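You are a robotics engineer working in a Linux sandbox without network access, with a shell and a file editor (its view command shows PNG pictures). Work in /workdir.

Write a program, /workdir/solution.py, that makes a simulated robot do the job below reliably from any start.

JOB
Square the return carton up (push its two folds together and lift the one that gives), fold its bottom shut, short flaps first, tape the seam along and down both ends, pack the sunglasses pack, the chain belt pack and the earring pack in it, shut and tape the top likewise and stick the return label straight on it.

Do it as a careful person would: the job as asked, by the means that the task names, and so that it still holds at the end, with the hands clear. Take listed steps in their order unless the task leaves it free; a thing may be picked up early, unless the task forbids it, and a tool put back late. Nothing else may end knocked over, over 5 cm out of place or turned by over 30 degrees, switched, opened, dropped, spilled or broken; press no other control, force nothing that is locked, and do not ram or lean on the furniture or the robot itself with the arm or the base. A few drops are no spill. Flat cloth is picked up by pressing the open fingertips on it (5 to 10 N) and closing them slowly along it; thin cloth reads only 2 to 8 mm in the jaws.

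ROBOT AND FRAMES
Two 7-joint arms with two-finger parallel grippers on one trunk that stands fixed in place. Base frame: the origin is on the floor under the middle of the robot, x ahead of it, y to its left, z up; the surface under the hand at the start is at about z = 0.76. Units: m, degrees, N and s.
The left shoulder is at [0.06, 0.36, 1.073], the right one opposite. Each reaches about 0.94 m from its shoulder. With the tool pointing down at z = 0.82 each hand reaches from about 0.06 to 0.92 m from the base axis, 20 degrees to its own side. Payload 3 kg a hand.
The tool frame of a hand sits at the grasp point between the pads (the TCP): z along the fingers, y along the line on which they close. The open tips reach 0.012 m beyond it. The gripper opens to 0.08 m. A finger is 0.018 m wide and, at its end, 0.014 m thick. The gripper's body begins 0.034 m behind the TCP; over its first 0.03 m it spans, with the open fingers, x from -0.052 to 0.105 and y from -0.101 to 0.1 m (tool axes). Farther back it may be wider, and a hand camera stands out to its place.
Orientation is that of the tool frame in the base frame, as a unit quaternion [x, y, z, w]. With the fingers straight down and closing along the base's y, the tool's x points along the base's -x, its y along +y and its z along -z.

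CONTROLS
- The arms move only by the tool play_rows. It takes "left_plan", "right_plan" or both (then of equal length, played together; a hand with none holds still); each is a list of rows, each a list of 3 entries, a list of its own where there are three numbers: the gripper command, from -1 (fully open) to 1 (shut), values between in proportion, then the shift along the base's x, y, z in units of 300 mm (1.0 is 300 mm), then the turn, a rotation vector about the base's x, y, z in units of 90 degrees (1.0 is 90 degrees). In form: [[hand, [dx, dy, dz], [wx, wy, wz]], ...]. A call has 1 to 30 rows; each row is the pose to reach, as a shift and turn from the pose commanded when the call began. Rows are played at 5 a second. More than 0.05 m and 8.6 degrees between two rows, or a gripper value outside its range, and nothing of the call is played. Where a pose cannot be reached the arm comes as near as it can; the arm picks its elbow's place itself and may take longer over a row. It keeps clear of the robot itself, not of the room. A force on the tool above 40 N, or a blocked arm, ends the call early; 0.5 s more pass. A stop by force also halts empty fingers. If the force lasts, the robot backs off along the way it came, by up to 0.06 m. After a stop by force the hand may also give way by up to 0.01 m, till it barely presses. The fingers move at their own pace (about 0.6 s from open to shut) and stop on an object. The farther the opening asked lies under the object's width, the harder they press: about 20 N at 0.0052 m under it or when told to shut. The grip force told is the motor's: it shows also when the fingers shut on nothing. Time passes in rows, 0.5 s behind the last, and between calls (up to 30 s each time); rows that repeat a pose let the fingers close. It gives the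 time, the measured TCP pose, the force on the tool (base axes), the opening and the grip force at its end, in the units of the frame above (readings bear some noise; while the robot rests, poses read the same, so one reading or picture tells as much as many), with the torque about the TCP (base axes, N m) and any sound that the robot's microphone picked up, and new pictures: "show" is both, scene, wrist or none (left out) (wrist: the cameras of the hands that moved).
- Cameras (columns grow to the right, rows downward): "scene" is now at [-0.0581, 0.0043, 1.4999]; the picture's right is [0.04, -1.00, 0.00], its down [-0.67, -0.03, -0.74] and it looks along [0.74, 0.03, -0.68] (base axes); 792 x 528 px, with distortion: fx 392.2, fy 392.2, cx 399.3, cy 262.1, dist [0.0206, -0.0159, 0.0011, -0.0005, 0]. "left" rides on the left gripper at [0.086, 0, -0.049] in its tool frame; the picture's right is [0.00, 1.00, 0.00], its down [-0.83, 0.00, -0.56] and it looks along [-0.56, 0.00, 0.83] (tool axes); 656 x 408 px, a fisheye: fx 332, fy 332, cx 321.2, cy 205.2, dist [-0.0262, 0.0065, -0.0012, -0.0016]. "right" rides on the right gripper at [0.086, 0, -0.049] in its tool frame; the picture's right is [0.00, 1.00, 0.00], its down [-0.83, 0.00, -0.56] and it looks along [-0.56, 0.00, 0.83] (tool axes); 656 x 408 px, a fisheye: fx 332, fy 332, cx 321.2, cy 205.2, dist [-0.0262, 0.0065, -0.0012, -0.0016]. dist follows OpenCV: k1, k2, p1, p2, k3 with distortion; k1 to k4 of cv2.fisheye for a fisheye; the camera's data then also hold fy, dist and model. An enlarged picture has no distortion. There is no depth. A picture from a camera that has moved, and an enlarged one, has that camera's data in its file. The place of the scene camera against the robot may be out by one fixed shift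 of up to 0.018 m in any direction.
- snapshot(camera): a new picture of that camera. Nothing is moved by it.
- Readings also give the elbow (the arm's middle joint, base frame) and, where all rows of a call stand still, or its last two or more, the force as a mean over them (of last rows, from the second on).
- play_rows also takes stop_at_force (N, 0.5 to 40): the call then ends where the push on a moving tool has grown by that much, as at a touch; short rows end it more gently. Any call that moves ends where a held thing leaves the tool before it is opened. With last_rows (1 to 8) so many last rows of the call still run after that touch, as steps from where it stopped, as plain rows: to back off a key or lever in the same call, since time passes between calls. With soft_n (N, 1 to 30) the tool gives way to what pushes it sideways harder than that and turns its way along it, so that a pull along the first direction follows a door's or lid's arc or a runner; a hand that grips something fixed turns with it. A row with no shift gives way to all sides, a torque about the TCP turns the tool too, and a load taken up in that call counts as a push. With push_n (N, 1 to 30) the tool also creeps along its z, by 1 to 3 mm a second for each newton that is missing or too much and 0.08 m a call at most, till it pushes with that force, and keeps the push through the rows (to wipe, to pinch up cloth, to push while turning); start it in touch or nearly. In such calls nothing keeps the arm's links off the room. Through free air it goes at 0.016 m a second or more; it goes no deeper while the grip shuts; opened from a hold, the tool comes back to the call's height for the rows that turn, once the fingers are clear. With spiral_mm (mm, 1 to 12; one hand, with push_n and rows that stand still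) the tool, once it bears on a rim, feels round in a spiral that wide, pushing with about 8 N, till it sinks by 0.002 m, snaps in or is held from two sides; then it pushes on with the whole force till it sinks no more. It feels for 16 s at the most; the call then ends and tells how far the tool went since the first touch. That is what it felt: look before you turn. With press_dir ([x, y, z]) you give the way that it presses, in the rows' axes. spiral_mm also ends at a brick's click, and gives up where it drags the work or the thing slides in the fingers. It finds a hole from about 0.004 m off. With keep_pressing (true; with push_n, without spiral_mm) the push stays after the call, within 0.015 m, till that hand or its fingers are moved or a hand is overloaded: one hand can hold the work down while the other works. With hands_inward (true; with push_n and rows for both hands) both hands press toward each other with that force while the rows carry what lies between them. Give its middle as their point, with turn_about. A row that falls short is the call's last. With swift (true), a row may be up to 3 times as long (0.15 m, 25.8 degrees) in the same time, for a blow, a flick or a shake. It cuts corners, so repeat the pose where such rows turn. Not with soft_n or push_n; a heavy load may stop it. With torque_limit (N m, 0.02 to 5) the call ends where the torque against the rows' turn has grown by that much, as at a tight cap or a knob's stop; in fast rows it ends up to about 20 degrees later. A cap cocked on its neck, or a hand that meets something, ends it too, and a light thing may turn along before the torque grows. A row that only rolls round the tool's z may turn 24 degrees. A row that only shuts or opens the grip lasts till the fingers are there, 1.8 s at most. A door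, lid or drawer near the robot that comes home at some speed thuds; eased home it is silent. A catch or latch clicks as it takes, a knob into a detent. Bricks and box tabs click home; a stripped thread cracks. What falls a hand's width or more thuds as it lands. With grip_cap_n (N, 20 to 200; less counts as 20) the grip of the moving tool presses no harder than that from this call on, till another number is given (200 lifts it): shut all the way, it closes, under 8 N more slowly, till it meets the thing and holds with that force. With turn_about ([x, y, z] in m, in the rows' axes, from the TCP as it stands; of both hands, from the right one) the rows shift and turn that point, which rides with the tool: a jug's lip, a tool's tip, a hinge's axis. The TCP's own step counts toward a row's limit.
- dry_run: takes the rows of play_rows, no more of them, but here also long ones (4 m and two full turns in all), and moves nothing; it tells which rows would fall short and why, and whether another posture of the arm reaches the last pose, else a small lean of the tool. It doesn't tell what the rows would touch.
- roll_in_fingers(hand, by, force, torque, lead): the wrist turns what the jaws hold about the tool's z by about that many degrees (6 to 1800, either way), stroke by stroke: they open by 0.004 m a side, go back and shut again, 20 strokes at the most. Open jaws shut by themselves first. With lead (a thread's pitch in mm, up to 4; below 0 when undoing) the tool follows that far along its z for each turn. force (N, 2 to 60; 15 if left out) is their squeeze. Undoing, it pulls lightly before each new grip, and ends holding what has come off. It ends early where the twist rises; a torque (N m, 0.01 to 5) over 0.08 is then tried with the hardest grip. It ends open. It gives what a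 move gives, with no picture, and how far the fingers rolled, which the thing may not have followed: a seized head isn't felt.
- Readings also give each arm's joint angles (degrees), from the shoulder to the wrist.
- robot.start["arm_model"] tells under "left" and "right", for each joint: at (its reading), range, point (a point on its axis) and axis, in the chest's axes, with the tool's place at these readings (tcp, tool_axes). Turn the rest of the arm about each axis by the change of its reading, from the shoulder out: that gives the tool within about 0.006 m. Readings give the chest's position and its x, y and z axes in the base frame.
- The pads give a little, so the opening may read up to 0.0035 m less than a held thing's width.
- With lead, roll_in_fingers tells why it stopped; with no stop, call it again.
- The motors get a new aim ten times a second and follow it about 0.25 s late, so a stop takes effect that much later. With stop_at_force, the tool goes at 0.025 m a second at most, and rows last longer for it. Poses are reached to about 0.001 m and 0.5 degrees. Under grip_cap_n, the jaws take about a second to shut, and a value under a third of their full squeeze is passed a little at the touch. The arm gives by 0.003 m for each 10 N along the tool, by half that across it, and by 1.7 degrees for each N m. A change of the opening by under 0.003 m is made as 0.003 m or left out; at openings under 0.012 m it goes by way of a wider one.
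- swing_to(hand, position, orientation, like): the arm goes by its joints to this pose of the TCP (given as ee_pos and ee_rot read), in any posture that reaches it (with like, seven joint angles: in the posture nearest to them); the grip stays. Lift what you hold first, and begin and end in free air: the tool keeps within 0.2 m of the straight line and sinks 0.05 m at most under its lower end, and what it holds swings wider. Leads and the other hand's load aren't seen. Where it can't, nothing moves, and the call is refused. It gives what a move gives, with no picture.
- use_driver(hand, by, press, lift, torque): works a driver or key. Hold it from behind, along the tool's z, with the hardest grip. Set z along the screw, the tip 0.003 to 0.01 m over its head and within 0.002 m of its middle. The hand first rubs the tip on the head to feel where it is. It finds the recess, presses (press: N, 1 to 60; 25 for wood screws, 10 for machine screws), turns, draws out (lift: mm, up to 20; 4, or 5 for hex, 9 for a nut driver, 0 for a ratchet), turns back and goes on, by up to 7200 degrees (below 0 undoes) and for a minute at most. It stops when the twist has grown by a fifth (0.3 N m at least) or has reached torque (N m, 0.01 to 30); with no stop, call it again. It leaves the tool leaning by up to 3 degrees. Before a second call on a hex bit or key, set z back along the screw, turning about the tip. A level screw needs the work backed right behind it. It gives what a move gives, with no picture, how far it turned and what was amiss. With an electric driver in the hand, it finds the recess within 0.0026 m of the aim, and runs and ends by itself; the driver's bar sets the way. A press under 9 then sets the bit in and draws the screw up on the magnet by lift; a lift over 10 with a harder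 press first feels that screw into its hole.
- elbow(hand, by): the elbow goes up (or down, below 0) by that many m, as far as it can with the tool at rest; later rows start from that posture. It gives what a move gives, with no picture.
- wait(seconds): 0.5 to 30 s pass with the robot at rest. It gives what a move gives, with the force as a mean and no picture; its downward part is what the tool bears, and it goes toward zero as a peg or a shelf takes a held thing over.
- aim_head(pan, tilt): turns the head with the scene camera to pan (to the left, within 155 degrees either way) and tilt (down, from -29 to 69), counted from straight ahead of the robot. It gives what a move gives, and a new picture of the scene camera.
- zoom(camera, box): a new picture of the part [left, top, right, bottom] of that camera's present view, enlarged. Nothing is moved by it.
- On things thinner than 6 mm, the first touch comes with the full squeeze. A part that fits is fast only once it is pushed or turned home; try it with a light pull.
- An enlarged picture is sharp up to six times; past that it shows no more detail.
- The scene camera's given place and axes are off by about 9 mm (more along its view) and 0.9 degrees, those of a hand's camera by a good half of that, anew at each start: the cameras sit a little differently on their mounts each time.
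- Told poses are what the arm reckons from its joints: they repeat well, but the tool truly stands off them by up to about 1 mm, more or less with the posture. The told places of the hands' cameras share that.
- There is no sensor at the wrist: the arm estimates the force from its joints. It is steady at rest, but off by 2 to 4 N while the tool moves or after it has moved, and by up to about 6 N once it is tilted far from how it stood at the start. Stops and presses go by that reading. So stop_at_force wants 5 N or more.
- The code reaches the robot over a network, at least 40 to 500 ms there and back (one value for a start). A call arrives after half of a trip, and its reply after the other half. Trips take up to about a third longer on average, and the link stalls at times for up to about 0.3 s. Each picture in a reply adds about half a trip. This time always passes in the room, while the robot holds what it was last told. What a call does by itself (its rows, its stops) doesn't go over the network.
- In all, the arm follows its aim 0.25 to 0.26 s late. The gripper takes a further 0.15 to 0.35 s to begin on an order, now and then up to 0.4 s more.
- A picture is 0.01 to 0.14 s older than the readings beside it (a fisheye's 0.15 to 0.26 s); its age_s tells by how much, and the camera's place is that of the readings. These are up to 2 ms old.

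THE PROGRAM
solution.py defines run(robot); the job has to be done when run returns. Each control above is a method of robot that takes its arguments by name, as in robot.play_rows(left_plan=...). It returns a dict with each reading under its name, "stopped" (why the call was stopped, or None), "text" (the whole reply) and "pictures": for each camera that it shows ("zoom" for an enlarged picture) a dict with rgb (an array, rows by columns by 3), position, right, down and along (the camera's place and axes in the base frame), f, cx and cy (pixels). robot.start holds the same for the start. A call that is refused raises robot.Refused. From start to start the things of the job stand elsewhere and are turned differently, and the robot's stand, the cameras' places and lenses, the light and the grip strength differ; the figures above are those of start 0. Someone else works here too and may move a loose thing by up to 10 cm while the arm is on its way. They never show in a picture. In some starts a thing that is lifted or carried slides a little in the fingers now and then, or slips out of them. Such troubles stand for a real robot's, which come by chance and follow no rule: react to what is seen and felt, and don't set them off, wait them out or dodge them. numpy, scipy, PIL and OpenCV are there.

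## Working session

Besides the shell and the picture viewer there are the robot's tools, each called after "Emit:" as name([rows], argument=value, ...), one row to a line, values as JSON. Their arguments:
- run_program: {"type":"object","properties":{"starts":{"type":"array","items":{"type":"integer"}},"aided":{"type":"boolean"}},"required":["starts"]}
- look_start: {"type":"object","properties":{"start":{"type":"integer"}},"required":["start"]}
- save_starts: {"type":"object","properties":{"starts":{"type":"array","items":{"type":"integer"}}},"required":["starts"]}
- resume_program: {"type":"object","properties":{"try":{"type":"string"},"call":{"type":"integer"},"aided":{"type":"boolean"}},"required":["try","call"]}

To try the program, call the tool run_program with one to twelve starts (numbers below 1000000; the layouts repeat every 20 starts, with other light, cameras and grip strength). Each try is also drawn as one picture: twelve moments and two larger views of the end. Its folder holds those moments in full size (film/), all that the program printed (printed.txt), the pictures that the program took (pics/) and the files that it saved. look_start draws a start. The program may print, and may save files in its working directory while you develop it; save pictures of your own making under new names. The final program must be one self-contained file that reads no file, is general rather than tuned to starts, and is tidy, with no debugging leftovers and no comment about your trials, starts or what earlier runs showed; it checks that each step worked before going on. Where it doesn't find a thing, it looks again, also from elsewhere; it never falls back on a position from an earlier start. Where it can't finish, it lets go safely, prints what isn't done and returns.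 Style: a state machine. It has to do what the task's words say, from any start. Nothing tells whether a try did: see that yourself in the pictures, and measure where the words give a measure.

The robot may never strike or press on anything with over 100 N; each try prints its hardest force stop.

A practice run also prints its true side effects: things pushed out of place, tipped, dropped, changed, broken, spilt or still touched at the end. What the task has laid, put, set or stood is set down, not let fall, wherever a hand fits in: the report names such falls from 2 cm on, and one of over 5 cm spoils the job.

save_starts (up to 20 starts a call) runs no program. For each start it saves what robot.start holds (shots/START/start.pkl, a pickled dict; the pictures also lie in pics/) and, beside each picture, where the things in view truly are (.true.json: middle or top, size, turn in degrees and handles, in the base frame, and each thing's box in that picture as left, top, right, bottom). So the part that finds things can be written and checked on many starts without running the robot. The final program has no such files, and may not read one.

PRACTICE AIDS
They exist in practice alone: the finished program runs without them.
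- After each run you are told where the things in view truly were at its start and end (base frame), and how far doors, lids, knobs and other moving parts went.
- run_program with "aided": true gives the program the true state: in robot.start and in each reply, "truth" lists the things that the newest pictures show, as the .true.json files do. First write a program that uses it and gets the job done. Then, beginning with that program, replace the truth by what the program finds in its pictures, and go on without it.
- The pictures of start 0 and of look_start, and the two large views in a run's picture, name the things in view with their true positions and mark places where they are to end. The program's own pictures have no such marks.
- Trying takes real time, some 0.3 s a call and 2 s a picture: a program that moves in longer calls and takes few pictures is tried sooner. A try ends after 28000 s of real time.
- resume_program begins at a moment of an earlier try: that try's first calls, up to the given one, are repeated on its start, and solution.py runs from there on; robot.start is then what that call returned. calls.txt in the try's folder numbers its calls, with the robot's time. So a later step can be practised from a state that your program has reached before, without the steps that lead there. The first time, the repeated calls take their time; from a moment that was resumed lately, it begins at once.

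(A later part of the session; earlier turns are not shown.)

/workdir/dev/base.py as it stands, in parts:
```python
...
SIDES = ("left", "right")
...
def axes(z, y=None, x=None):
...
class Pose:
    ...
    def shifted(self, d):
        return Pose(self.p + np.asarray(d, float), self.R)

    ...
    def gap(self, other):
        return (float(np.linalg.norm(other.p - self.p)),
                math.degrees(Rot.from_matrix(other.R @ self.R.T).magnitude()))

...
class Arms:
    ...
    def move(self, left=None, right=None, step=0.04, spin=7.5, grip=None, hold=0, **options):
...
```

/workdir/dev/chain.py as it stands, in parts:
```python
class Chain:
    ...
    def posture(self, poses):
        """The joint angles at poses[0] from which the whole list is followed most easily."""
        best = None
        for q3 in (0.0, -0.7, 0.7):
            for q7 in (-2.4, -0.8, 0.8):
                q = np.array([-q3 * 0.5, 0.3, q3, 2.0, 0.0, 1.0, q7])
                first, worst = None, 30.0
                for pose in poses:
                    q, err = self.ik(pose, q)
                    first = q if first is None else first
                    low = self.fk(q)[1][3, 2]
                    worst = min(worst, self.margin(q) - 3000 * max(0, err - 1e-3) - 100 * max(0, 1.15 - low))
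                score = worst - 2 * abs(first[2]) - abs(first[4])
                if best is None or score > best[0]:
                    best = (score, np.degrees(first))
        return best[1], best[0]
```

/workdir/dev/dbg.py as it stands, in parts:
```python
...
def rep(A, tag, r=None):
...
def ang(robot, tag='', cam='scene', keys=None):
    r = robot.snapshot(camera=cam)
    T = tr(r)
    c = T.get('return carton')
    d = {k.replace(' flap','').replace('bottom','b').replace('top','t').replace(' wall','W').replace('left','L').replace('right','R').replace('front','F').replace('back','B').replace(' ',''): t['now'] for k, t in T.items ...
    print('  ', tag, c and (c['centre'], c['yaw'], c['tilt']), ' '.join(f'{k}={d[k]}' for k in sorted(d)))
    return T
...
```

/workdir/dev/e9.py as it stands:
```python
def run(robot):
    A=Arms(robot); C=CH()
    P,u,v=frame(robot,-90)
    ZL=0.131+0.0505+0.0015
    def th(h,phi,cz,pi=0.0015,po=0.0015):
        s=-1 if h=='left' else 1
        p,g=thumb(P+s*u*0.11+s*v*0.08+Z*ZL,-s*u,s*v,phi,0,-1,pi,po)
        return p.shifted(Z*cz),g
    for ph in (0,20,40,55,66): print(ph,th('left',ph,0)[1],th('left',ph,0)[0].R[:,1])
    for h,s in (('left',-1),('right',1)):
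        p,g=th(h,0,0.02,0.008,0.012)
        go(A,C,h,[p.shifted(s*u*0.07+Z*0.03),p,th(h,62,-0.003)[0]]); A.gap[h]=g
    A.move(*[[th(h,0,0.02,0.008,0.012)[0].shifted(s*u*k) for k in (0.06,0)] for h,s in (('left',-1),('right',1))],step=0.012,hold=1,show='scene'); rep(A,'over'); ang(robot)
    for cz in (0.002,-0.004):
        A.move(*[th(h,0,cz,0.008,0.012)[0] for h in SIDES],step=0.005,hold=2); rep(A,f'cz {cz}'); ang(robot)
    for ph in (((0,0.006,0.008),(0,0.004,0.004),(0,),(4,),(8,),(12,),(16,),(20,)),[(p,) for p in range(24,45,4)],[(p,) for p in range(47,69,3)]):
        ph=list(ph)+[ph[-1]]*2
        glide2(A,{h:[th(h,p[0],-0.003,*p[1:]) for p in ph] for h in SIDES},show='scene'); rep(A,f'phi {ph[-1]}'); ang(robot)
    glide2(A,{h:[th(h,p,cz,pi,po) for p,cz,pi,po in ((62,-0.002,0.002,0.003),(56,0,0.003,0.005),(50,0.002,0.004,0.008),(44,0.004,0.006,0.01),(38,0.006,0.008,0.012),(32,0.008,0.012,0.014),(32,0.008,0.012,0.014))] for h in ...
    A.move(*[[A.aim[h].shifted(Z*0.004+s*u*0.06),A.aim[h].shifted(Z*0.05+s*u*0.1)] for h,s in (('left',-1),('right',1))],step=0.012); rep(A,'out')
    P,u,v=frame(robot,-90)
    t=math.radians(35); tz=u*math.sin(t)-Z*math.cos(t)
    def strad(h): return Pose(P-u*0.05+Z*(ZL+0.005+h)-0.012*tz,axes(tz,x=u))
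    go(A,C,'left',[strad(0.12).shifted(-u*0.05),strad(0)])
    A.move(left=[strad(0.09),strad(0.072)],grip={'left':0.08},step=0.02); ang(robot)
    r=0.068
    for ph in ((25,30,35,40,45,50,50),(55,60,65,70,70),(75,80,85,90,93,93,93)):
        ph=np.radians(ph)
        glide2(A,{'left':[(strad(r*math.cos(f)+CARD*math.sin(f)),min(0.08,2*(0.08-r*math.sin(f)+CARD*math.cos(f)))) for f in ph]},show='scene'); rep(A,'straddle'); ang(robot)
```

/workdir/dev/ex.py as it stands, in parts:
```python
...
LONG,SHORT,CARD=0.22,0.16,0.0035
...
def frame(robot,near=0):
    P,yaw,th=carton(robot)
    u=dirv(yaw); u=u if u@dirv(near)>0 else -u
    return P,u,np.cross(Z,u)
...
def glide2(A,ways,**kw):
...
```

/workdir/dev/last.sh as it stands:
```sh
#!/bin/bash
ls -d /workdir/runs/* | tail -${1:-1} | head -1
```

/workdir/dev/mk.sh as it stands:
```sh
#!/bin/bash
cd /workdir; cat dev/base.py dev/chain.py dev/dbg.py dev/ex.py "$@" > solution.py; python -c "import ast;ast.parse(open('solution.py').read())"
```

```bash
cd /workdir; cat >> dev/ex.py <<'E'
def finger(corner,i,w,phi,rho,p,g,sgn,r=0.068,d=0.038,lift=0.0):
    f,p,rho=map(math.radians,(phi,p,rho))
    tz=math.cos(p)*i-math.sin(p)*Z; up=math.sin(p)*i+math.cos(p)*Z
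    yy=math.cos(rho)*w+math.sin(rho)*up; xx=math.sin(rho)*w-math.cos(rho)*up
    n=math.cos(f)*w+math.sin(f)*Z; er=-math.sin(f)*w+math.cos(f)*Z
    k=np.clip(xx@n/0.1,-1,1)
    return Pose(corner+d*i+r*er+(CARD+lift)*n-g/2*yy+0.00875*xx*k+0.00875*(1-k)*xx-0.012*tz,axes(tz,x=sgn*xx)),g
E
python - <<'E'
s=open('/workdir/dev/e9.py').read()
a=s.index("    for ph in (((0,0.006"); b=s.index("    P,u,v=frame(robot,-90)\n    t=")
s=s[:a]+'''    for ph in (((0,0.006,0.008),(0,0.004,0.004),(0,),(4,),(8,),(12,),(16,),(20,)),[(p,) for p in range(24,45,4)]):
        ph=list(ph)+[ph[-1]]*2
        glide2(A,{h:[th(h,p[0],-0.002,*p[1:]) for p in ph] for h in SIDES},show='scene'); rep(A,f'phi {ph[-1]}'); ang(robot)
    def fi(h,phi,rho,p,g,lift=0):
        s=-1 if h=='left' else 1
        return finger(P+s*u*0.11+s*v*0.08+Z*ZL,-s*u,s*v,phi,rho,p,g,-1,lift=lift)
    print(A.aim['left'].gap(fi('left',44,100,15,0.041)[0]))
    for ph in (((45,98,18,.041),(46,95,23,.041),(47,92,28,.041),(48,90,34,.044),(49,90,40,.048),(50,90,46,.052),(52,90,52,.058)),((56,90,55,.064),(62,91,55,.07),(68,92,55,.07),(74,93,55,.07)),((80,94,55,.07),(86,95,55,.07),(92,96,55,.07))):
        ph=list(ph)+[ph[-1]]*2
        glide2(A,{h:[fi(h,*p) for p in ph] for h in SIDES},show='scene'); rep(A,f'phi {ph[-1]}'); ang(robot)
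    A.move(*[[fi(h,p,95,55,0.07,l)[0] for p,l in ((80,0),(65,0),(50,0),(45,0.015))]+[fi(h,45,95,55,0.07,0.015)[0].shifted(Z*0.04+s*u*0.12)] for h,s in (('left',-1),('right',1))],step=0.012); rep(A,'out')
'''+s[b:]
s=s.replace("    for ph in (0,20,40,55,66): print(ph,th('left',ph,0)[1],th('left',ph,0)[0].R[:,1])\n","")
s=s.replace("th(h,62,-0.003)[0]","th(h,44,-0.003)[0],finger(P+s*u*0.11+s*v*0.08+Z*ZL,-s*u,s*v,90,95,55,0.07,-1)[0]")
s=s.replace("strad(0.09),strad(0.072)","strad(0.08),strad(0.058)").replace("r=0.068\n","r=0.058\n").replace("((25,30,35,40,45,50,50),(55,60,65,70,70),","((40,45,50,55,60,65,70,70),")
open('/workdir/dev/e9.py','w').write(s)
s=open('/workdir/dev/chain.py').read()
s=s.replace("score = worst - 2 * abs(first[2]) - abs(first[4])","score = worst - 2 * abs(first[2]) - abs(first[4]) - 20 * max(0, -0.6 - first[1])")
open('/workdir/dev/chain.py','w').write(s)
E
dev/mk.sh dev/e9.py
```

```text
(no output)
```

Emit:
resume_program(try="runs/017_start4", call=82, aided=true)

```text
start 4: the program crashed; ended at 180 s after 18 calls; force stops 1, the hardest at 48 N; side effects: return carton left bottom is still touched; return carton back bottom is still touched; return carton right bottom is still touched; return carton front bottom is still touched; picture: runs/019_start4/film.png
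truly, at the start (base frame, m): return carton middle [0.576, -0.169, 0.762], turned -93.0 degrees; sunglasses pack middle [0.717, 0.073, 0.78], turned -89.0 degrees; return carton inside top [0.531, -0.167, 0.843], turned -93.0 degrees; chain belt pack middle [0.533, 0.075, 0.778], turned 137.0 degrees; earring pack middle [0.537, 0.192, 0.774], turned -92.0 degrees; return label middle [0.673, 0.253, 0.835], turned -119.0 degrees; return carton back wall middle [0.567, -0.329, 0.771], turned to 178.0 degrees (shut 90.0, open 0.0); return carton back top flap middle [0.659, -0.334, 0.771], turned to 0.0 degrees (shut 90.0, open 0.0); return carton back bottom flap middle [0.476, -0.324, 0.771], turned to 0.0 degrees (shut 90.0, open 0.0); return carton right bottom flap middle [0.478, -0.354, 0.765], turned to -0.0 degrees (shut 90.0, open 0.0); return carton front top flap middle [0.667, -0.174, 0.762], turned to 0.0 degrees (shut 90.0, open 0.0); return carton left wall middle [0.577, -0.139, 0.768], turned to 2.0 degrees (shut 90.0, open 0.0); blue tape gun middle [0.654, -0.563, 0.789], turned 19.0 degrees; return carton front bottom flap middle [0.484, -0.164, 0.762], turned to 0.0 degrees (shut 90.0, open 0.0); return carton left top flap middle [0.664, -0.144, 0.768], turned to 0.0 degrees (shut 90.0, open 0.0); return carton left bottom flap middle [0.49, -0.135, 0.768], turned to 0.0 degrees (shut 90.0, open 0.0)
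truly, at the end (base frame, m): return carton middle [0.633, -0.202, 0.892], turned 80.0 degrees; sunglasses pack middle [0.717, 0.073, 0.78], turned -89.0 degrees; chain belt pack middle [0.533, 0.075, 0.778], turned 137.0 degrees; earring pack middle [0.537, 0.192, 0.774], turned -92.0 degrees; return label middle [0.673, 0.253, 0.835], turned -119.0 degrees; return carton left bottom flap middle [0.542, -0.255, 0.939], turned to 88.7 degrees (shut 90.0, open 0.0); return carton right bottom flap middle [0.563, -0.114, 0.935], turned to 96.6 degrees (shut 90.0, open 0.0); return carton back bottom flap middle [0.499, -0.173, 0.974], turned to 40.7 degrees (shut 90.0, open 0.0); return carton front bottom flap middle [0.604, -0.197, 0.971], turned to 45.4 degrees (shut 90.0, open 0.0); return carton left wall middle [0.534, -0.295, 0.891], turned to 87.6 degrees (shut 90.0, open 0.0); return carton right wall middle [0.572, -0.074, 0.893], turned to 87.6 degrees (shut 90.0, open 0.0); return carton back wall middle [0.473, -0.168, 0.892], turned to 92.4 degrees (shut 90.0, open 0.0); return carton left top flap middle [0.534, -0.294, 0.804], turned to -0.0 degrees (shut 90.0, open 0.0); return carton right top flap middle [0.572, -0.074, 0.806], turned to -0.0 degrees (shut 90.0, open 0.0); return carton back top flap middle [0.474, -0.167, 0.801], turned to 1.2 degrees (shut 90.0, open 0.0); blue tape gun middle [0.654, -0.563, 0.789], turned 19.0 degrees
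truly, parts that move: return carton back wall turns from 90 (shut) to 0 (open) degrees: 178 at the start, 89.8 to 178 on the way, 92.4 at the end; return carton back top flap turns from 90 (shut) to 0 (open) degrees: 0 at the start, 0 to 6.8 on the way, 1.2 at the end; return carton back bottom flap turns from 90 (shut) to 0 (open) degrees: 0 at the start, -1.3 to 43.8 on the way, 40.7 at the end; return carton right bottom flap turns from 90 (shut) to 0 (open) degrees: -0 at the start, -0 to 99.7 on the way, 96.6 at the end; return carton front top flap turns from 90 (shut) to 0 (open) degrees: 0 at the start, 0 to 0 on the way, 0 at the end; return carton left wall turns from 90 (shut) to 0 (open) degrees: 2 at the start, 2 to 90.2 on the way, 87.6 at the end; return carton front bottom flap turns from 90 (shut) to 0 (open) degrees: 0 at the start, -1.4 to 47.8 on the way, 45.4 at the end; return carton left top flap turns from 90 (shut) to 0 (open) degrees: 0 at the start, 0 to 0 on the way, -0 at the end
[0.467 -0.100 0.990] F[0.6 -2.1 7.3] o0.0601 | r [0.634 -0.274 0.988] F[0.6 1.5 4.1] o0.0599
    ([0.632, -0.191, 0.891], 90.0, 90) BW=92.7 Bb=-0.6 Bt=0.2 Fb=-1.4 LW=87.3 Lb=77.5 Lt=-0.0 RW=87.3 Rb=72.9 Rt=-0.0
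cz -0.004 t=164.9 rt=19 | l [0.467 -0.101 0.986] F[1.9 -5.2 11.9] o0.0594 | r [0.633 -0.274 0.985] F[-0.9 1.5 9.4] o0.0588
    ([0.632, -0.191, 0.891], 90.0, 90) BW=92.7 Bb=-1.3 Bt=0.3 Fb=-1.4 LW=87.3 Lb=78.7 Lt=-0.0 RW=87.3 Rb=78.0 Rt=-0.0
phi (20,) t=169.0 rt=26 | l [0.481 -0.100 0.984] F[-0.2 -3.8 4.3] o0.0536 | r [0.619 -0.274 0.986] F[2.5 3.7 6.8] o0.0530
    ([0.634, -0.189, 0.891], 91.0, 90) BW=89.8 Bb=14.8 Bt=2.3 Fb=18.9 LW=90.2 Lb=80.9 Lt=-0.0 RW=90.2 Rb=85.7 Rt=-0.0
phi (44,) t=172.5 rt=33 | l [0.487 -0.101 0.982] F[-24.9 -0.3 6.0] o0.0536 | r [0.607 -0.278 0.984] F[26.5 5.5 15.9] o0.0517
    ([0.633, -0.194, 0.892], 88.0, 90) BW=90.7 Bb=39.0 Bt=0.5 Fb=41.2 LW=89.3 Lb=88.4 Lt=-0.0 RW=89.3 Rb=93.8 Rt=-0.0
(0.0019982410044706617, 0.8293480234169269)
phi (52, 90, 52, 0.058) t=176.2 rt=39 | l [0.512 -0.095 0.981] F[5.3 -28.8 0.7] o0.0567 | r [0.585 -0.275 0.978] F[-8.3 29.7 1.6] o0.0585
    ([0.631, -0.199, 0.894], 81.0, 89) BW=92.5 Bb=43.8 Bt=0.7 Fb=47.8 LW=87.5 Lb=88.8 Lt=-0.0 RW=87.5 Rb=99.7 Rt=-0.0
phi (74, 93, 55, 0.07) t=178.4 rt=43 | l [0.514 -0.098 0.982] F[-1.3 -4.1 4.2] o0.0697 | r [0.583 -0.274 0.981] F[-2.5 5.3 10.4] o0.0685 STOP stopped in row 3 (left hand): the force on the tool passed its limit at 48 N (the readings are from after the stop); the commanded pose is now the measured one
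    ([0.633, -0.202, 0.892], 80.0, 90) BW=92.4 Bb=40.7 Bt=1.2 Fb=45.3 LW=87.6 Lb=88.7 Lt=-0.0 RW=87.6 Rb=96.6 Rt=-0.0
Traceback (most recent call last):
  File "solution.py", line 342, in run
    glide2(A,{h:[fi(h,*p) for p in ph] for h in SIDES},show='scene'); rep(A,f'phi {ph[-1]}'); ang(robot)
    ~~~~~~^^^^^^^^^^^^^^^^^^^^^^^^^^^^^^^^^^^^^^^^^^^^^^^^^^^^^^^^^^
  File "solution.py", line 288, in glide2
    A.last=A.robot.play_rows(**plans,**kw)
           ~~~~~~~~~~~~~~~~~^^^^^^^^^^^^^^
Refused: row 1 steps farther than a row can; nothing moved
```

```bash
cd /workdir; cat $(dev/last.sh)/printed.txt | cut -c1-190 | head -18
```

```text
    ([0.632, -0.191, 0.891], 90.0, 90) BW=92.7 Bb=-0.1 Bt=0.1 Fb=-1.4 LW=87.3 Lb=62.7 Lt=-0.0 RW=87.3 Rb=65.5 Rt=-0.0
   swing left [ 128.  -76.  -96.  144.  -28.   -1. -187.] -12
    got [127.9, -75.7, -97.0, 144.1, -30.7, -1.1, -184.3]
   swing right [-18.  22.  -1. 109.  67.  94.  -6.] 29
    got [-17.7, 21.8, -0.6, 108.9, 66.9, 94.0, -5.9]
over t=159.5 rt=11 | l [0.466 -0.100 1.006] F[0.6 -0.6 1.0] o0.0611 | r [0.634 -0.275 1.005] F[-1.3 -1.9 -0.2] o0.0605
    ([0.632, -0.191, 0.891], 90.0, 90) BW=92.7 Bb=-0.1 Bt=0.1 Fb=-1.4 LW=87.3 Lb=62.7 Lt=-0.0 RW=87.3 Rb=65.5 Rt=-0.0
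cz 0.002 t=162.5 rt=15 | l [0.467 -0.100 0.990] F[0.6 -2.1 7.3] o0.0601 | r [0.634 -0.274 0.988] F[0.6 1.5 4.1] o0.0599
    ([0.632, -0.191, 0.891], 90.0, 90) BW=92.7 Bb=-0.6 Bt=0.2 Fb=-1.4 LW=87.3 Lb=77.5 Lt=-0.0 RW=87.3 Rb=72.9 Rt=-0.0
cz -0.004 t=164.9 rt=19 | l [0.467 -0.101 0.986] F[1.9 -5.2 11.9] o0.0594 | r [0.633 -0.274 0.985] F[-0.9 1.5 9.4] o0.0588
    ([0.632, -0.191, 0.891], 90.0, 90) BW=92.7 Bb=-1.3 Bt=0.3 Fb=-1.4 LW=87.3 Lb=78.7 Lt=-0.0 RW=87.3 Rb=78.0 Rt=-0.0
phi (20,) t=169.0 rt=26 | l [0.481 -0.100 0.984] F[-0.2 -3.8 4.3] o0.0536 | r [0.619 -0.274 0.986] F[2.5 3.7 6.8] o0.0530
    ([0.634, -0.189, 0.891], 91.0, 90) BW=89.8 Bb=14.8 Bt=2.3 Fb=18.9 LW=90.2 Lb=80.9 Lt=-0.0 RW=90.2 Rb=85.7 Rt=-0.0
phi (44,) t=172.5 rt=33 | l [0.487 -0.101 0.982] F[-24.9 -0.3 6.0] o0.0536 | r [0.607 -0.278 0.984] F[26.5 5.5 15.9] o0.0517
    ([0.633, -0.194, 0.892], 88.0, 90) BW=90.7 Bb=39.0 Bt=0.5 Fb=41.2 LW=89.3 Lb=88.4 Lt=-0.0 RW=89.3 Rb=93.8 Rt=-0.0
(0.0019982410044706617, 0.8293480234169269)
phi (52, 90, 52, 0.058) t=176.2 rt=39 | l [0.512 -0.095 0.981] F[5.3 -28.8 0.7] o0.0567 | r [0.585 -0.275 0.978] F[-8.3 29.7 1.6] o0.0585
    ([0.631, -0.199, 0.894], 81.0, 89) BW=92.5 Bb=43.8 Bt=0.7 Fb=47.8 LW=87.5 Lb=88.8 Lt=-0.0 RW=87.5 Rb=99.7 Rt=-0.0
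```

```bash
cd /workdir; ls; ls dev runs; cat dev/base.py dev/chain.py dev/dbg.py dev/ex.py
```

```text
dev
pics
runs
shots
solution.py
start0
dev:
base.py
cam.py
chain.py
dbg.py
e1.py
e2.py
e3.py
e4.py
e5.py
e6.py
e7.py
e8.py
e9.py
ex.py
kin.py
last.sh
lib0.py
mk.sh
mont.py
truth.py

runs:
002_start3
003_start3
004_start4
005_start4
006_start4
007_start4
008_start4
009_start4
010_start4
011_start4
012_start4
013_start4
014_start4
015_start4
016_start4
017_start4
018_start4
019_start4
import math
import cv2
import numpy as np
from scipy.spatial.transform import Rotation as Rot

X, Y, Z = np.eye(3)
TABLE = 0.76
SIDES = ("left", "right")


def unit(v):
    v = np.array(v, float)
    return v / np.linalg.norm(v)


def turn(axis, degrees):
    return Rot.from_rotvec(unit(axis) * math.radians(degrees)).as_matrix()


def axes(z, y=None, x=None):
    z = unit(z)
    if y is not None:
        y = unit(np.array(y, float) - z * np.dot(y, z))
        return np.stack([np.cross(y, z), y, z], 1)
    x = unit(np.array(x, float) - z * np.dot(x, z))
    return np.stack([x, np.cross(z, x), z], 1)


class Pose:
    def __init__(self, p, R=None):
        self.p = np.array(p, float)
        self.R = np.eye(3) if R is None else np.array(R, float)

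    def __mul__(self, other):
        if isinstance(other, Pose):
            return Pose(self.p + self.R @ other.p, self.R @ other.R)
        return self.p + np.asarray(other, float) @ self.R.T

    def inv(self):
        return Pose(-self.R.T @ self.p, self.R.T)

    def shifted(self, d):
        return Pose(self.p + np.asarray(d, float), self.R)

    def turned(self, axis, degrees, about=None):
        T = turn(axis, degrees)
        c = self.p if about is None else np.asarray(about, float)
        return Pose(c + T @ (self.p - c), T @ self.R)

    def gap(self, other):
        return (float(np.linalg.norm(other.p - self.p)),
                math.degrees(Rot.from_matrix(other.R @ self.R.T).magnitude()))

    def toward(self, other, s):
        w = Rot.from_matrix(other.R @ self.R.T).as_rotvec()
        return Pose(self.p + s * (other.p - self.p), Rot.from_rotvec(s * w).as_matrix() @ self.R)

    def quat(self):
        return [float(a) for a in Rot.from_matrix(self.R).as_quat()]


class Arms:
    def __init__(self, robot):
        self.robot = robot
        self.last = robot.start
        self.aim = {}
        self.gap = {}
        for h in SIDES:
            self.aim[h] = self.pose(h)
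            self.gap[h] = min(0.08, self.last[h + "_opening"] + 0.0004)

    def pose(self, h):
        return Pose(self.last[h + "_ee_pos"], Rot.from_quat(self.last[h + "_ee_rot"]).as_matrix())

    def force(self, h):
        return np.array(self.last[h + "_ft_force"], float)

    def opening(self, h):
        return self.last[h + "_opening"]

    def sync(self, *hands):
        for h in hands or SIDES:
            self.aim[h] = self.pose(h)

    def swing(self, h, pose, like=None):
        kw = {} if like is None else {"like": [float(a) for a in like]}
        self.last = self.robot.swing_to(hand=h, position=[float(a) for a in pose.p], orientation=pose.quat(), **kw)
        self.sync(h)
        return self.last

    def move(self, left=None, right=None, step=0.04, spin=7.5, grip=None, hold=0, **options):
        ways = {h: (w if isinstance(w, list) else [w]) for h, w in zip(SIDES, (left, right)) if w is not None}
        for h, g in (grip or {}).items():
            self.gap[h] = g
            ways.setdefault(h, [self.aim[h]])
        legs = max(len(w) for w in ways.values())
        rows = {h: [] for h in ways}
        at = {h: self.aim[h] for h in ways}
        for i in range(legs):
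            goal = {h: w[min(i, len(w) - 1)] for h, w in ways.items()}
            gaps = [at[h].gap(goal[h]) for h in ways]
            n = max(1, *(math.ceil(max(d / step, a / spin) - 1e-6) for d, a in gaps))
            for h in ways:
                rows[h] += [at[h].toward(goal[h], (k + 1) / n) for k in range(n)]
            at = goal
        for h in ways:
            rows[h] += [rows[h][-1]] * hold
        count = len(next(iter(rows.values())))
        calls = math.ceil(count / 30)
        for c in range(calls):
            part = slice(c * count // calls, (c + 1) * count // calls)
            plans = {h + "_plan": [self.row(h, q) for q in rows[h][part]] for h in ways}
            self.last = self.robot.play_rows(**plans, **options)
            if self.last["stopped"]:
                self.sync(*ways)
                return False
            for h in ways:
                self.aim[h] = rows[h][part][-1]
        return True

    def row(self, h, q):
        w = Rot.from_matrix(q.R @ self.aim[h].R.T).as_rotvec() / (math.pi / 2)
        return [float(np.clip(1 - self.gap[h] / 0.04, -1, 1)),
                [float(a) for a in (q.p - self.aim[h].p) / 0.3], [float(a) for a in w]]


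class Chain:
    """Kinematics of one arm, from the robot's own arm model."""

    def __init__(self, model, chest):
        self.q0 = np.radians(model["at"])
        self.lim = np.radians(model["range"])
        self.points = np.array(model["point"]) + chest
        self.ax = np.array([unit(a) for a in model["axis"]])
        self.tcp = np.array(model["tcp"]) + chest
        self.R0 = Rot.from_matrix(np.array(model["tool_axes"]).T).as_matrix()
        self.K = [np.cross(np.eye(3), a) for a in self.ax]
        self.K2 = [k @ k for k in self.K]

    def fk(self, q):
        R, t, points, ax = np.eye(3), np.zeros(3), [], []
        for i in range(7):
            points.append(R @ self.points[i] + t)
            ax.append(R @ self.ax[i])
            d = q[i] - self.q0[i]
            Ri = np.eye(3) + math.sin(d) * self.K[i] + (1 - math.cos(d)) * self.K2[i]
            t = t + R @ (self.points[i] - Ri @ self.points[i])
            R = R @ Ri
        return Pose(R @ self.tcp + t, R @ self.R0), np.array(points), np.array(ax)

    def ik(self, pose, q, iters=50, centre=0.3):
        mid, half = self.lim.mean(1), (self.lim[:, 1] - self.lim[:, 0]) / 2
        for it in range(iters):
            at, points, ax = self.fk(q)
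            e = np.r_[pose.p - at.p, 0.3 * Rot.from_matrix(pose.R @ at.R.T).as_rotvec()]
            err = np.linalg.norm(e)
            if err < 3e-4 and it > 3:
                break
            J = np.r_[np.cross(ax, at.p - points).T, 0.3 * ax.T]
            Ji = J.T @ np.linalg.inv(J @ J.T + 1e-4 * np.eye(6))
            dq = Ji @ e
            if it < iters - 8:
                dq += (np.eye(7) - Ji @ J) @ (-centre * ((q - mid) / half) ** 5)
            dq *= min(1.0, 0.3 / max(np.abs(dq).max(), 1e-9))
            q = np.clip(q + dq, self.lim[:, 0], self.lim[:, 1])
        return q, err

    def margin(self, q):
        return math.degrees(np.minimum(q - self.lim[:, 0], self.lim[:, 1] - q).min())

    def posture(self, poses):
        """The joint angles at poses[0] from which the whole list is followed most easily."""
        best = None
        for q3 in (0.0, -0.7, 0.7):
            for q7 in (-2.4, -0.8, 0.8):
                q = np.array([-q3 * 0.5, 0.3, q3, 2.0, 0.0, 1.0, q7])
                first, worst = None, 30.0
                for pose in poses:
                    q, err = self.ik(pose, q)
                    first = q if first is None else first
                    low = self.fk(q)[1][3, 2]
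                    worst = min(worst, self.margin(q) - 3000 * max(0, err - 1e-3) - 100 * max(0, 1.15 - low))
                score = worst - 2 * abs(first[2]) - abs(first[4]) - 20 * max(0, -0.6 - first[1])
                if best is None or score > best[0]:
                    best = (score, np.degrees(first))
        return best[1], best[0]

import time as _time
_T0 = _time.time()
def tr(r):
    return {t['name'].replace('return carton ', ''): t for t in r.get('truth') or []}
def rep(A, tag, r=None):
    r = r or A.last
    f = lambda v, n=3: '[' + ' '.join(f'{a:.{n}f}' for a in v) + ']'
    s = f"{tag} t={r['time']} rt={_time.time()-_T0:.0f}"
    for h in SIDES:
        s += f" | {h[0]} {f(r[h+'_ee_pos'])} F{f(r[h+'_ft_force'],1)} o{r[h+'_opening']:.4f}"
    if r['stopped']: s += ' STOP ' + str(r['stopped'])
    ex = [l for l in r['text'].split('\n') if not l.startswith(('time', 'left_', 'right_', 'chest', 'head', 'left joints', 'right joints', 'stops so', 'stopped in'))]
    print(s, *ex)
def angles(robot, cam='scene'):
    r = robot.snapshot(camera=cam)
    T = tr(r)
    c = T.get('return carton')
    print('    ', c and (c['centre'], c['yaw'], c['tilt']), {k.replace(' flap','').replace('bottom','b').replace('top','t'): t['now'] for k, t in T.items() if 'now' in t})
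    return T
def rep1(A, tag):
    r = A.last
    f = lambda v, n=3: '[' + ' '.join(f'{a:.{n}f}' for a in v) + ']'
    print(tag, *(f"{h[0]} F{f(r[h+'_ft_force'],1)}" for h in SIDES), r['stopped'] or '')
def ang(robot, tag='', cam='scene', keys=None):
    r = robot.snapshot(camera=cam)
    T = tr(r)
    c = T.get('return carton')
    d = {k.replace(' flap','').replace('bottom','b').replace('top','t').replace(' wall','W').replace('left','L').replace('right','R').replace('front','F').replace('back','B').replace(' ',''): t['now'] for k, t in T.items() if 'now' in t}
    print('  ', tag, c and (c['centre'], c['yaw'], c['tilt']), ' '.join(f'{k}={d[k]}' for k in sorted(d)))
    return T
def look_pose(cam,target,up):
    a=unit(np.array(target)-np.array(cam))
    d=-np.array(up,float); d=unit(d-a*(d@a)); r=np.cross(d,a)
    C=np.stack([r,d,a],1)
    Ct=np.array([[0,1,0],[-0.827,0,-0.5622],[-0.5622,0,0.827]]).T
    R=C@Ct.T
    return Pose(np.array(cam)-R@np.array([0.086,0,-0.049]),R)
def zoom_at(robot, cam, P, half, pic=None):
    pic = pic or robot.snapshot(camera=cam)['pictures'][cam]
    c = np.array([pic['right'], pic['down'], pic['along']]) @ (np.array(P) - pic['position'])
    if pic.get('model') == 'fisheye':
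        th = math.atan2(math.hypot(c[0], c[1]), c[2]); k = th / max(1e-9, math.hypot(c[0], c[1]))
    else: k = 1 / c[2]
    u, v = pic['cx'] + pic['f'] * k * c[0], pic['cy'] + pic['f'] * k * c[1]
    s = half / np.linalg.norm(c) * pic['f']
    H, W = pic['rgb'].shape[:2]
    box = [int(max(0, u - s)), int(max(0, v - s * .66)), int(min(W, u + s)), int(min(H, v + s * .66))]
    return robot.zoom(camera=cam, box=box)
import pickle
LONG,SHORT,CARD=0.22,0.16,0.0035
def CH():
    d=pickle.load(open('/workdir/shots/0/start.pkl','rb'))
    return {h:Chain(d['arm_model'][h],np.array([0,0,1.073])) for h in SIDES}
def dirv(a): return np.array([math.cos(math.radians(a)),math.sin(math.radians(a)),0])
def carton(robot):
    T=ang(robot); c=T['return carton']
    th=T['left wall']['now'] if 'left wall' in T else 180-T['back wall']['now']
    P=np.array(c['centre'])+0.08175*dirv(c['yaw']+th); P[2]=TABLE
    return P,c['yaw'],th
def go(A,C,h,poses):
    q,s=C[h].posture(poses); print('   swing',h,np.round(q),round(s))
    A.swing(h,poses[0],like=q); print('    got',A.last[h+'_joint angles'])
def tip_on(hinge,inw,phi,r,tau,half,x=None,y=None):
    f,t=math.radians(phi),math.radians(tau)
    n=-math.cos(f)*inw+math.sin(f)*Z; tz=math.sin(t)*inw-math.cos(t)*Z
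    P=hinge+r*(math.sin(f)*inw+math.cos(f)*Z)+n*(CARD+half*abs(math.cos(f+t)))
    return Pose(P-0.012*tz,axes(tz,x=x,y=y))
def frame(robot,near=0):
    P,yaw,th=carton(robot)
    u=dirv(yaw); u=u if u@dirv(near)>0 else -u
    return P,u,np.cross(Z,u)
def drag(A,C,robot,P2,yaw2,zt=0.245,side=-1,near=0):
    P,u,v=frame(robot,near)
    G=Pose(P+side*v*0.0818+Z*zt,axes(-Z,x=u))
    dy=yaw2-math.degrees(math.atan2(u[1],u[0]))
    way=[G.turned(Z,dy*k/8,P).shifted((np.array(P2)-P)*k/8) for k in range(9)]
    go(A,C,'right',[G.shifted(Z*0.08)]+way[::2])
    A.move(right=G,grip={'right':0.05},step=0.02); A.move(grip={'right':0},hold=4); rep(A,'pinch')
    A.move(right=[w.shifted(Z*0.004) for w in way]+[way[-1]],step=0.02,spin=5,hold=1); rep(A,'turned')
    A.move(grip={'right':0.04},hold=3); A.move(right=[A.aim['right'].shifted([0,-0.0,0.08]),A.aim['right'].shifted([-0.05,-0.2,0.1])])
def tip_on(hinge,inw,phi,r,tau,half,x=None,y=None):
    f,t=math.radians(phi),math.radians(tau)
    n=-math.cos(f)*inw+math.sin(f)*Z; er=math.sin(f)*inw+math.cos(f)*Z
    tz=math.sin(t)*inw-math.cos(t)*Z; e=math.cos(t)*inw+math.sin(t)*Z
    s=1 if phi+tau<90 else -1
    return Pose(hinge+(r+s*half)*er+CARD*n-s*half*e-0.012*tz,axes(tz,x=x,y=y))
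def glide(A,h,poses,gaps,**kw):
    rows=[]
    for p,g in zip(poses,gaps):
        A.gap[h]=g; rows.append(A.row(h,p))
    A.last=A.robot.play_rows(**{h+'_plan':rows},**kw)
    if A.last['stopped']: A.sync(h)
    else: A.aim[h]=poses[-1]
def glide2(A,ways,**kw):
    plans={}
    for h,w in ways.items():
        rows=[]
        for p,g in w:
            A.gap[h]=g; rows.append(A.row(h,p))
        plans[h+'_plan']=rows
    A.last=A.robot.play_rows(**plans,**kw)
    if A.last['stopped']: A.sync(*ways)
    else:
        for h,w in ways.items(): A.aim[h]=w[-1][0]
def thumb(corner,i,w,phi,cz,sgn,extra=0,d=0.02,cw=-0.05,r=0.06,p=15):
    f=math.radians(phi); p=math.radians(p)
    dd=np.array([-r*math.sin(f)+(CARD+extra)*math.cos(f)-cw,(r*math.cos(f)+(CARD+extra)*math.sin(f)-cz)/math.cos(p)])
    span=math.sqrt(dd@dd-0.018**2); rho=math.atan2(dd[1],dd[0])-math.atan2(0.018,span)
    tz=math.cos(p)*i-math.sin(p)*Z; up=math.sin(p)*i+math.cos(p)*Z
    yy=math.cos(rho)*w+math.sin(rho)*up; xx=math.sin(rho)*w-math.cos(rho)*up
    g=span-0.014
    return Pose(corner+d*i+cw*w+cz*Z+(g/2+0.014)*yy-0.009*xx-0.012*tz,axes(tz,x=sgn*xx)),g
def thumb(corner,i,w,phi,cz,sgn,play_in=0.0015,play_out=0.0015,d=0.023,r=0.068,p=15):
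    f=math.radians(phi); p=math.radians(p)
    out=np.array([-r*math.sin(f)+(CARD+play_out)*math.cos(f),r*math.cos(f)+(CARD+play_out)*math.sin(f)])
    rho=1.2
    for k in range(12):
        hgt=(0.015*math.sin(rho)+0.0175*max(0,-math.cos(rho)))*math.cos(p)
        inn=np.array([-hgt*math.tan(f)-play_in/math.cos(f),hgt+cz])
        dd=(out-inn)/[1,math.cos(p)]
        g=math.sqrt(max(dd@dd-0.0175**2,1e-4)); rho=0.5*rho+0.5*(math.atan2(dd[1],dd[0])-math.atan2(0.0175,g))
    tz=math.cos(p)*i-math.sin(p)*Z; up=math.sin(p)*i+math.cos(p)*Z
    yy=math.cos(rho)*w+math.sin(rho)*up; xx=math.sin(rho)*w-math.cos(rho)*up
    return Pose(corner+(d+0.004)*i+inn[0]*w+inn[1]*Z+g/2*yy-0.00875*xx-0.012*tz,axes(tz,x=sgn*xx)),g
def finger(corner,i,w,phi,rho,p,g,sgn,r=0.068,d=0.038,lift=0.0):
    f,p,rho=map(math.radians,(phi,p,rho))
    tz=math.cos(p)*i-math.sin(p)*Z; up=math.sin(p)*i+math.cos(p)*Z
    yy=math.cos(rho)*w+math.sin(rho)*up; xx=math.sin(rho)*w-math.cos(rho)*up
    n=math.cos(f)*w+math.sin(f)*Z; er=-math.sin(f)*w+math.cos(f)*Z
    k=np.clip(xx@n/0.1,-1,1)
    return Pose(corner+d*i+r*er+(CARD+lift)*n-g/2*yy+0.00875*xx*k+0.00875*(1-k)*xx-0.012*tz,axes(tz,x=sgn*xx)),g
```

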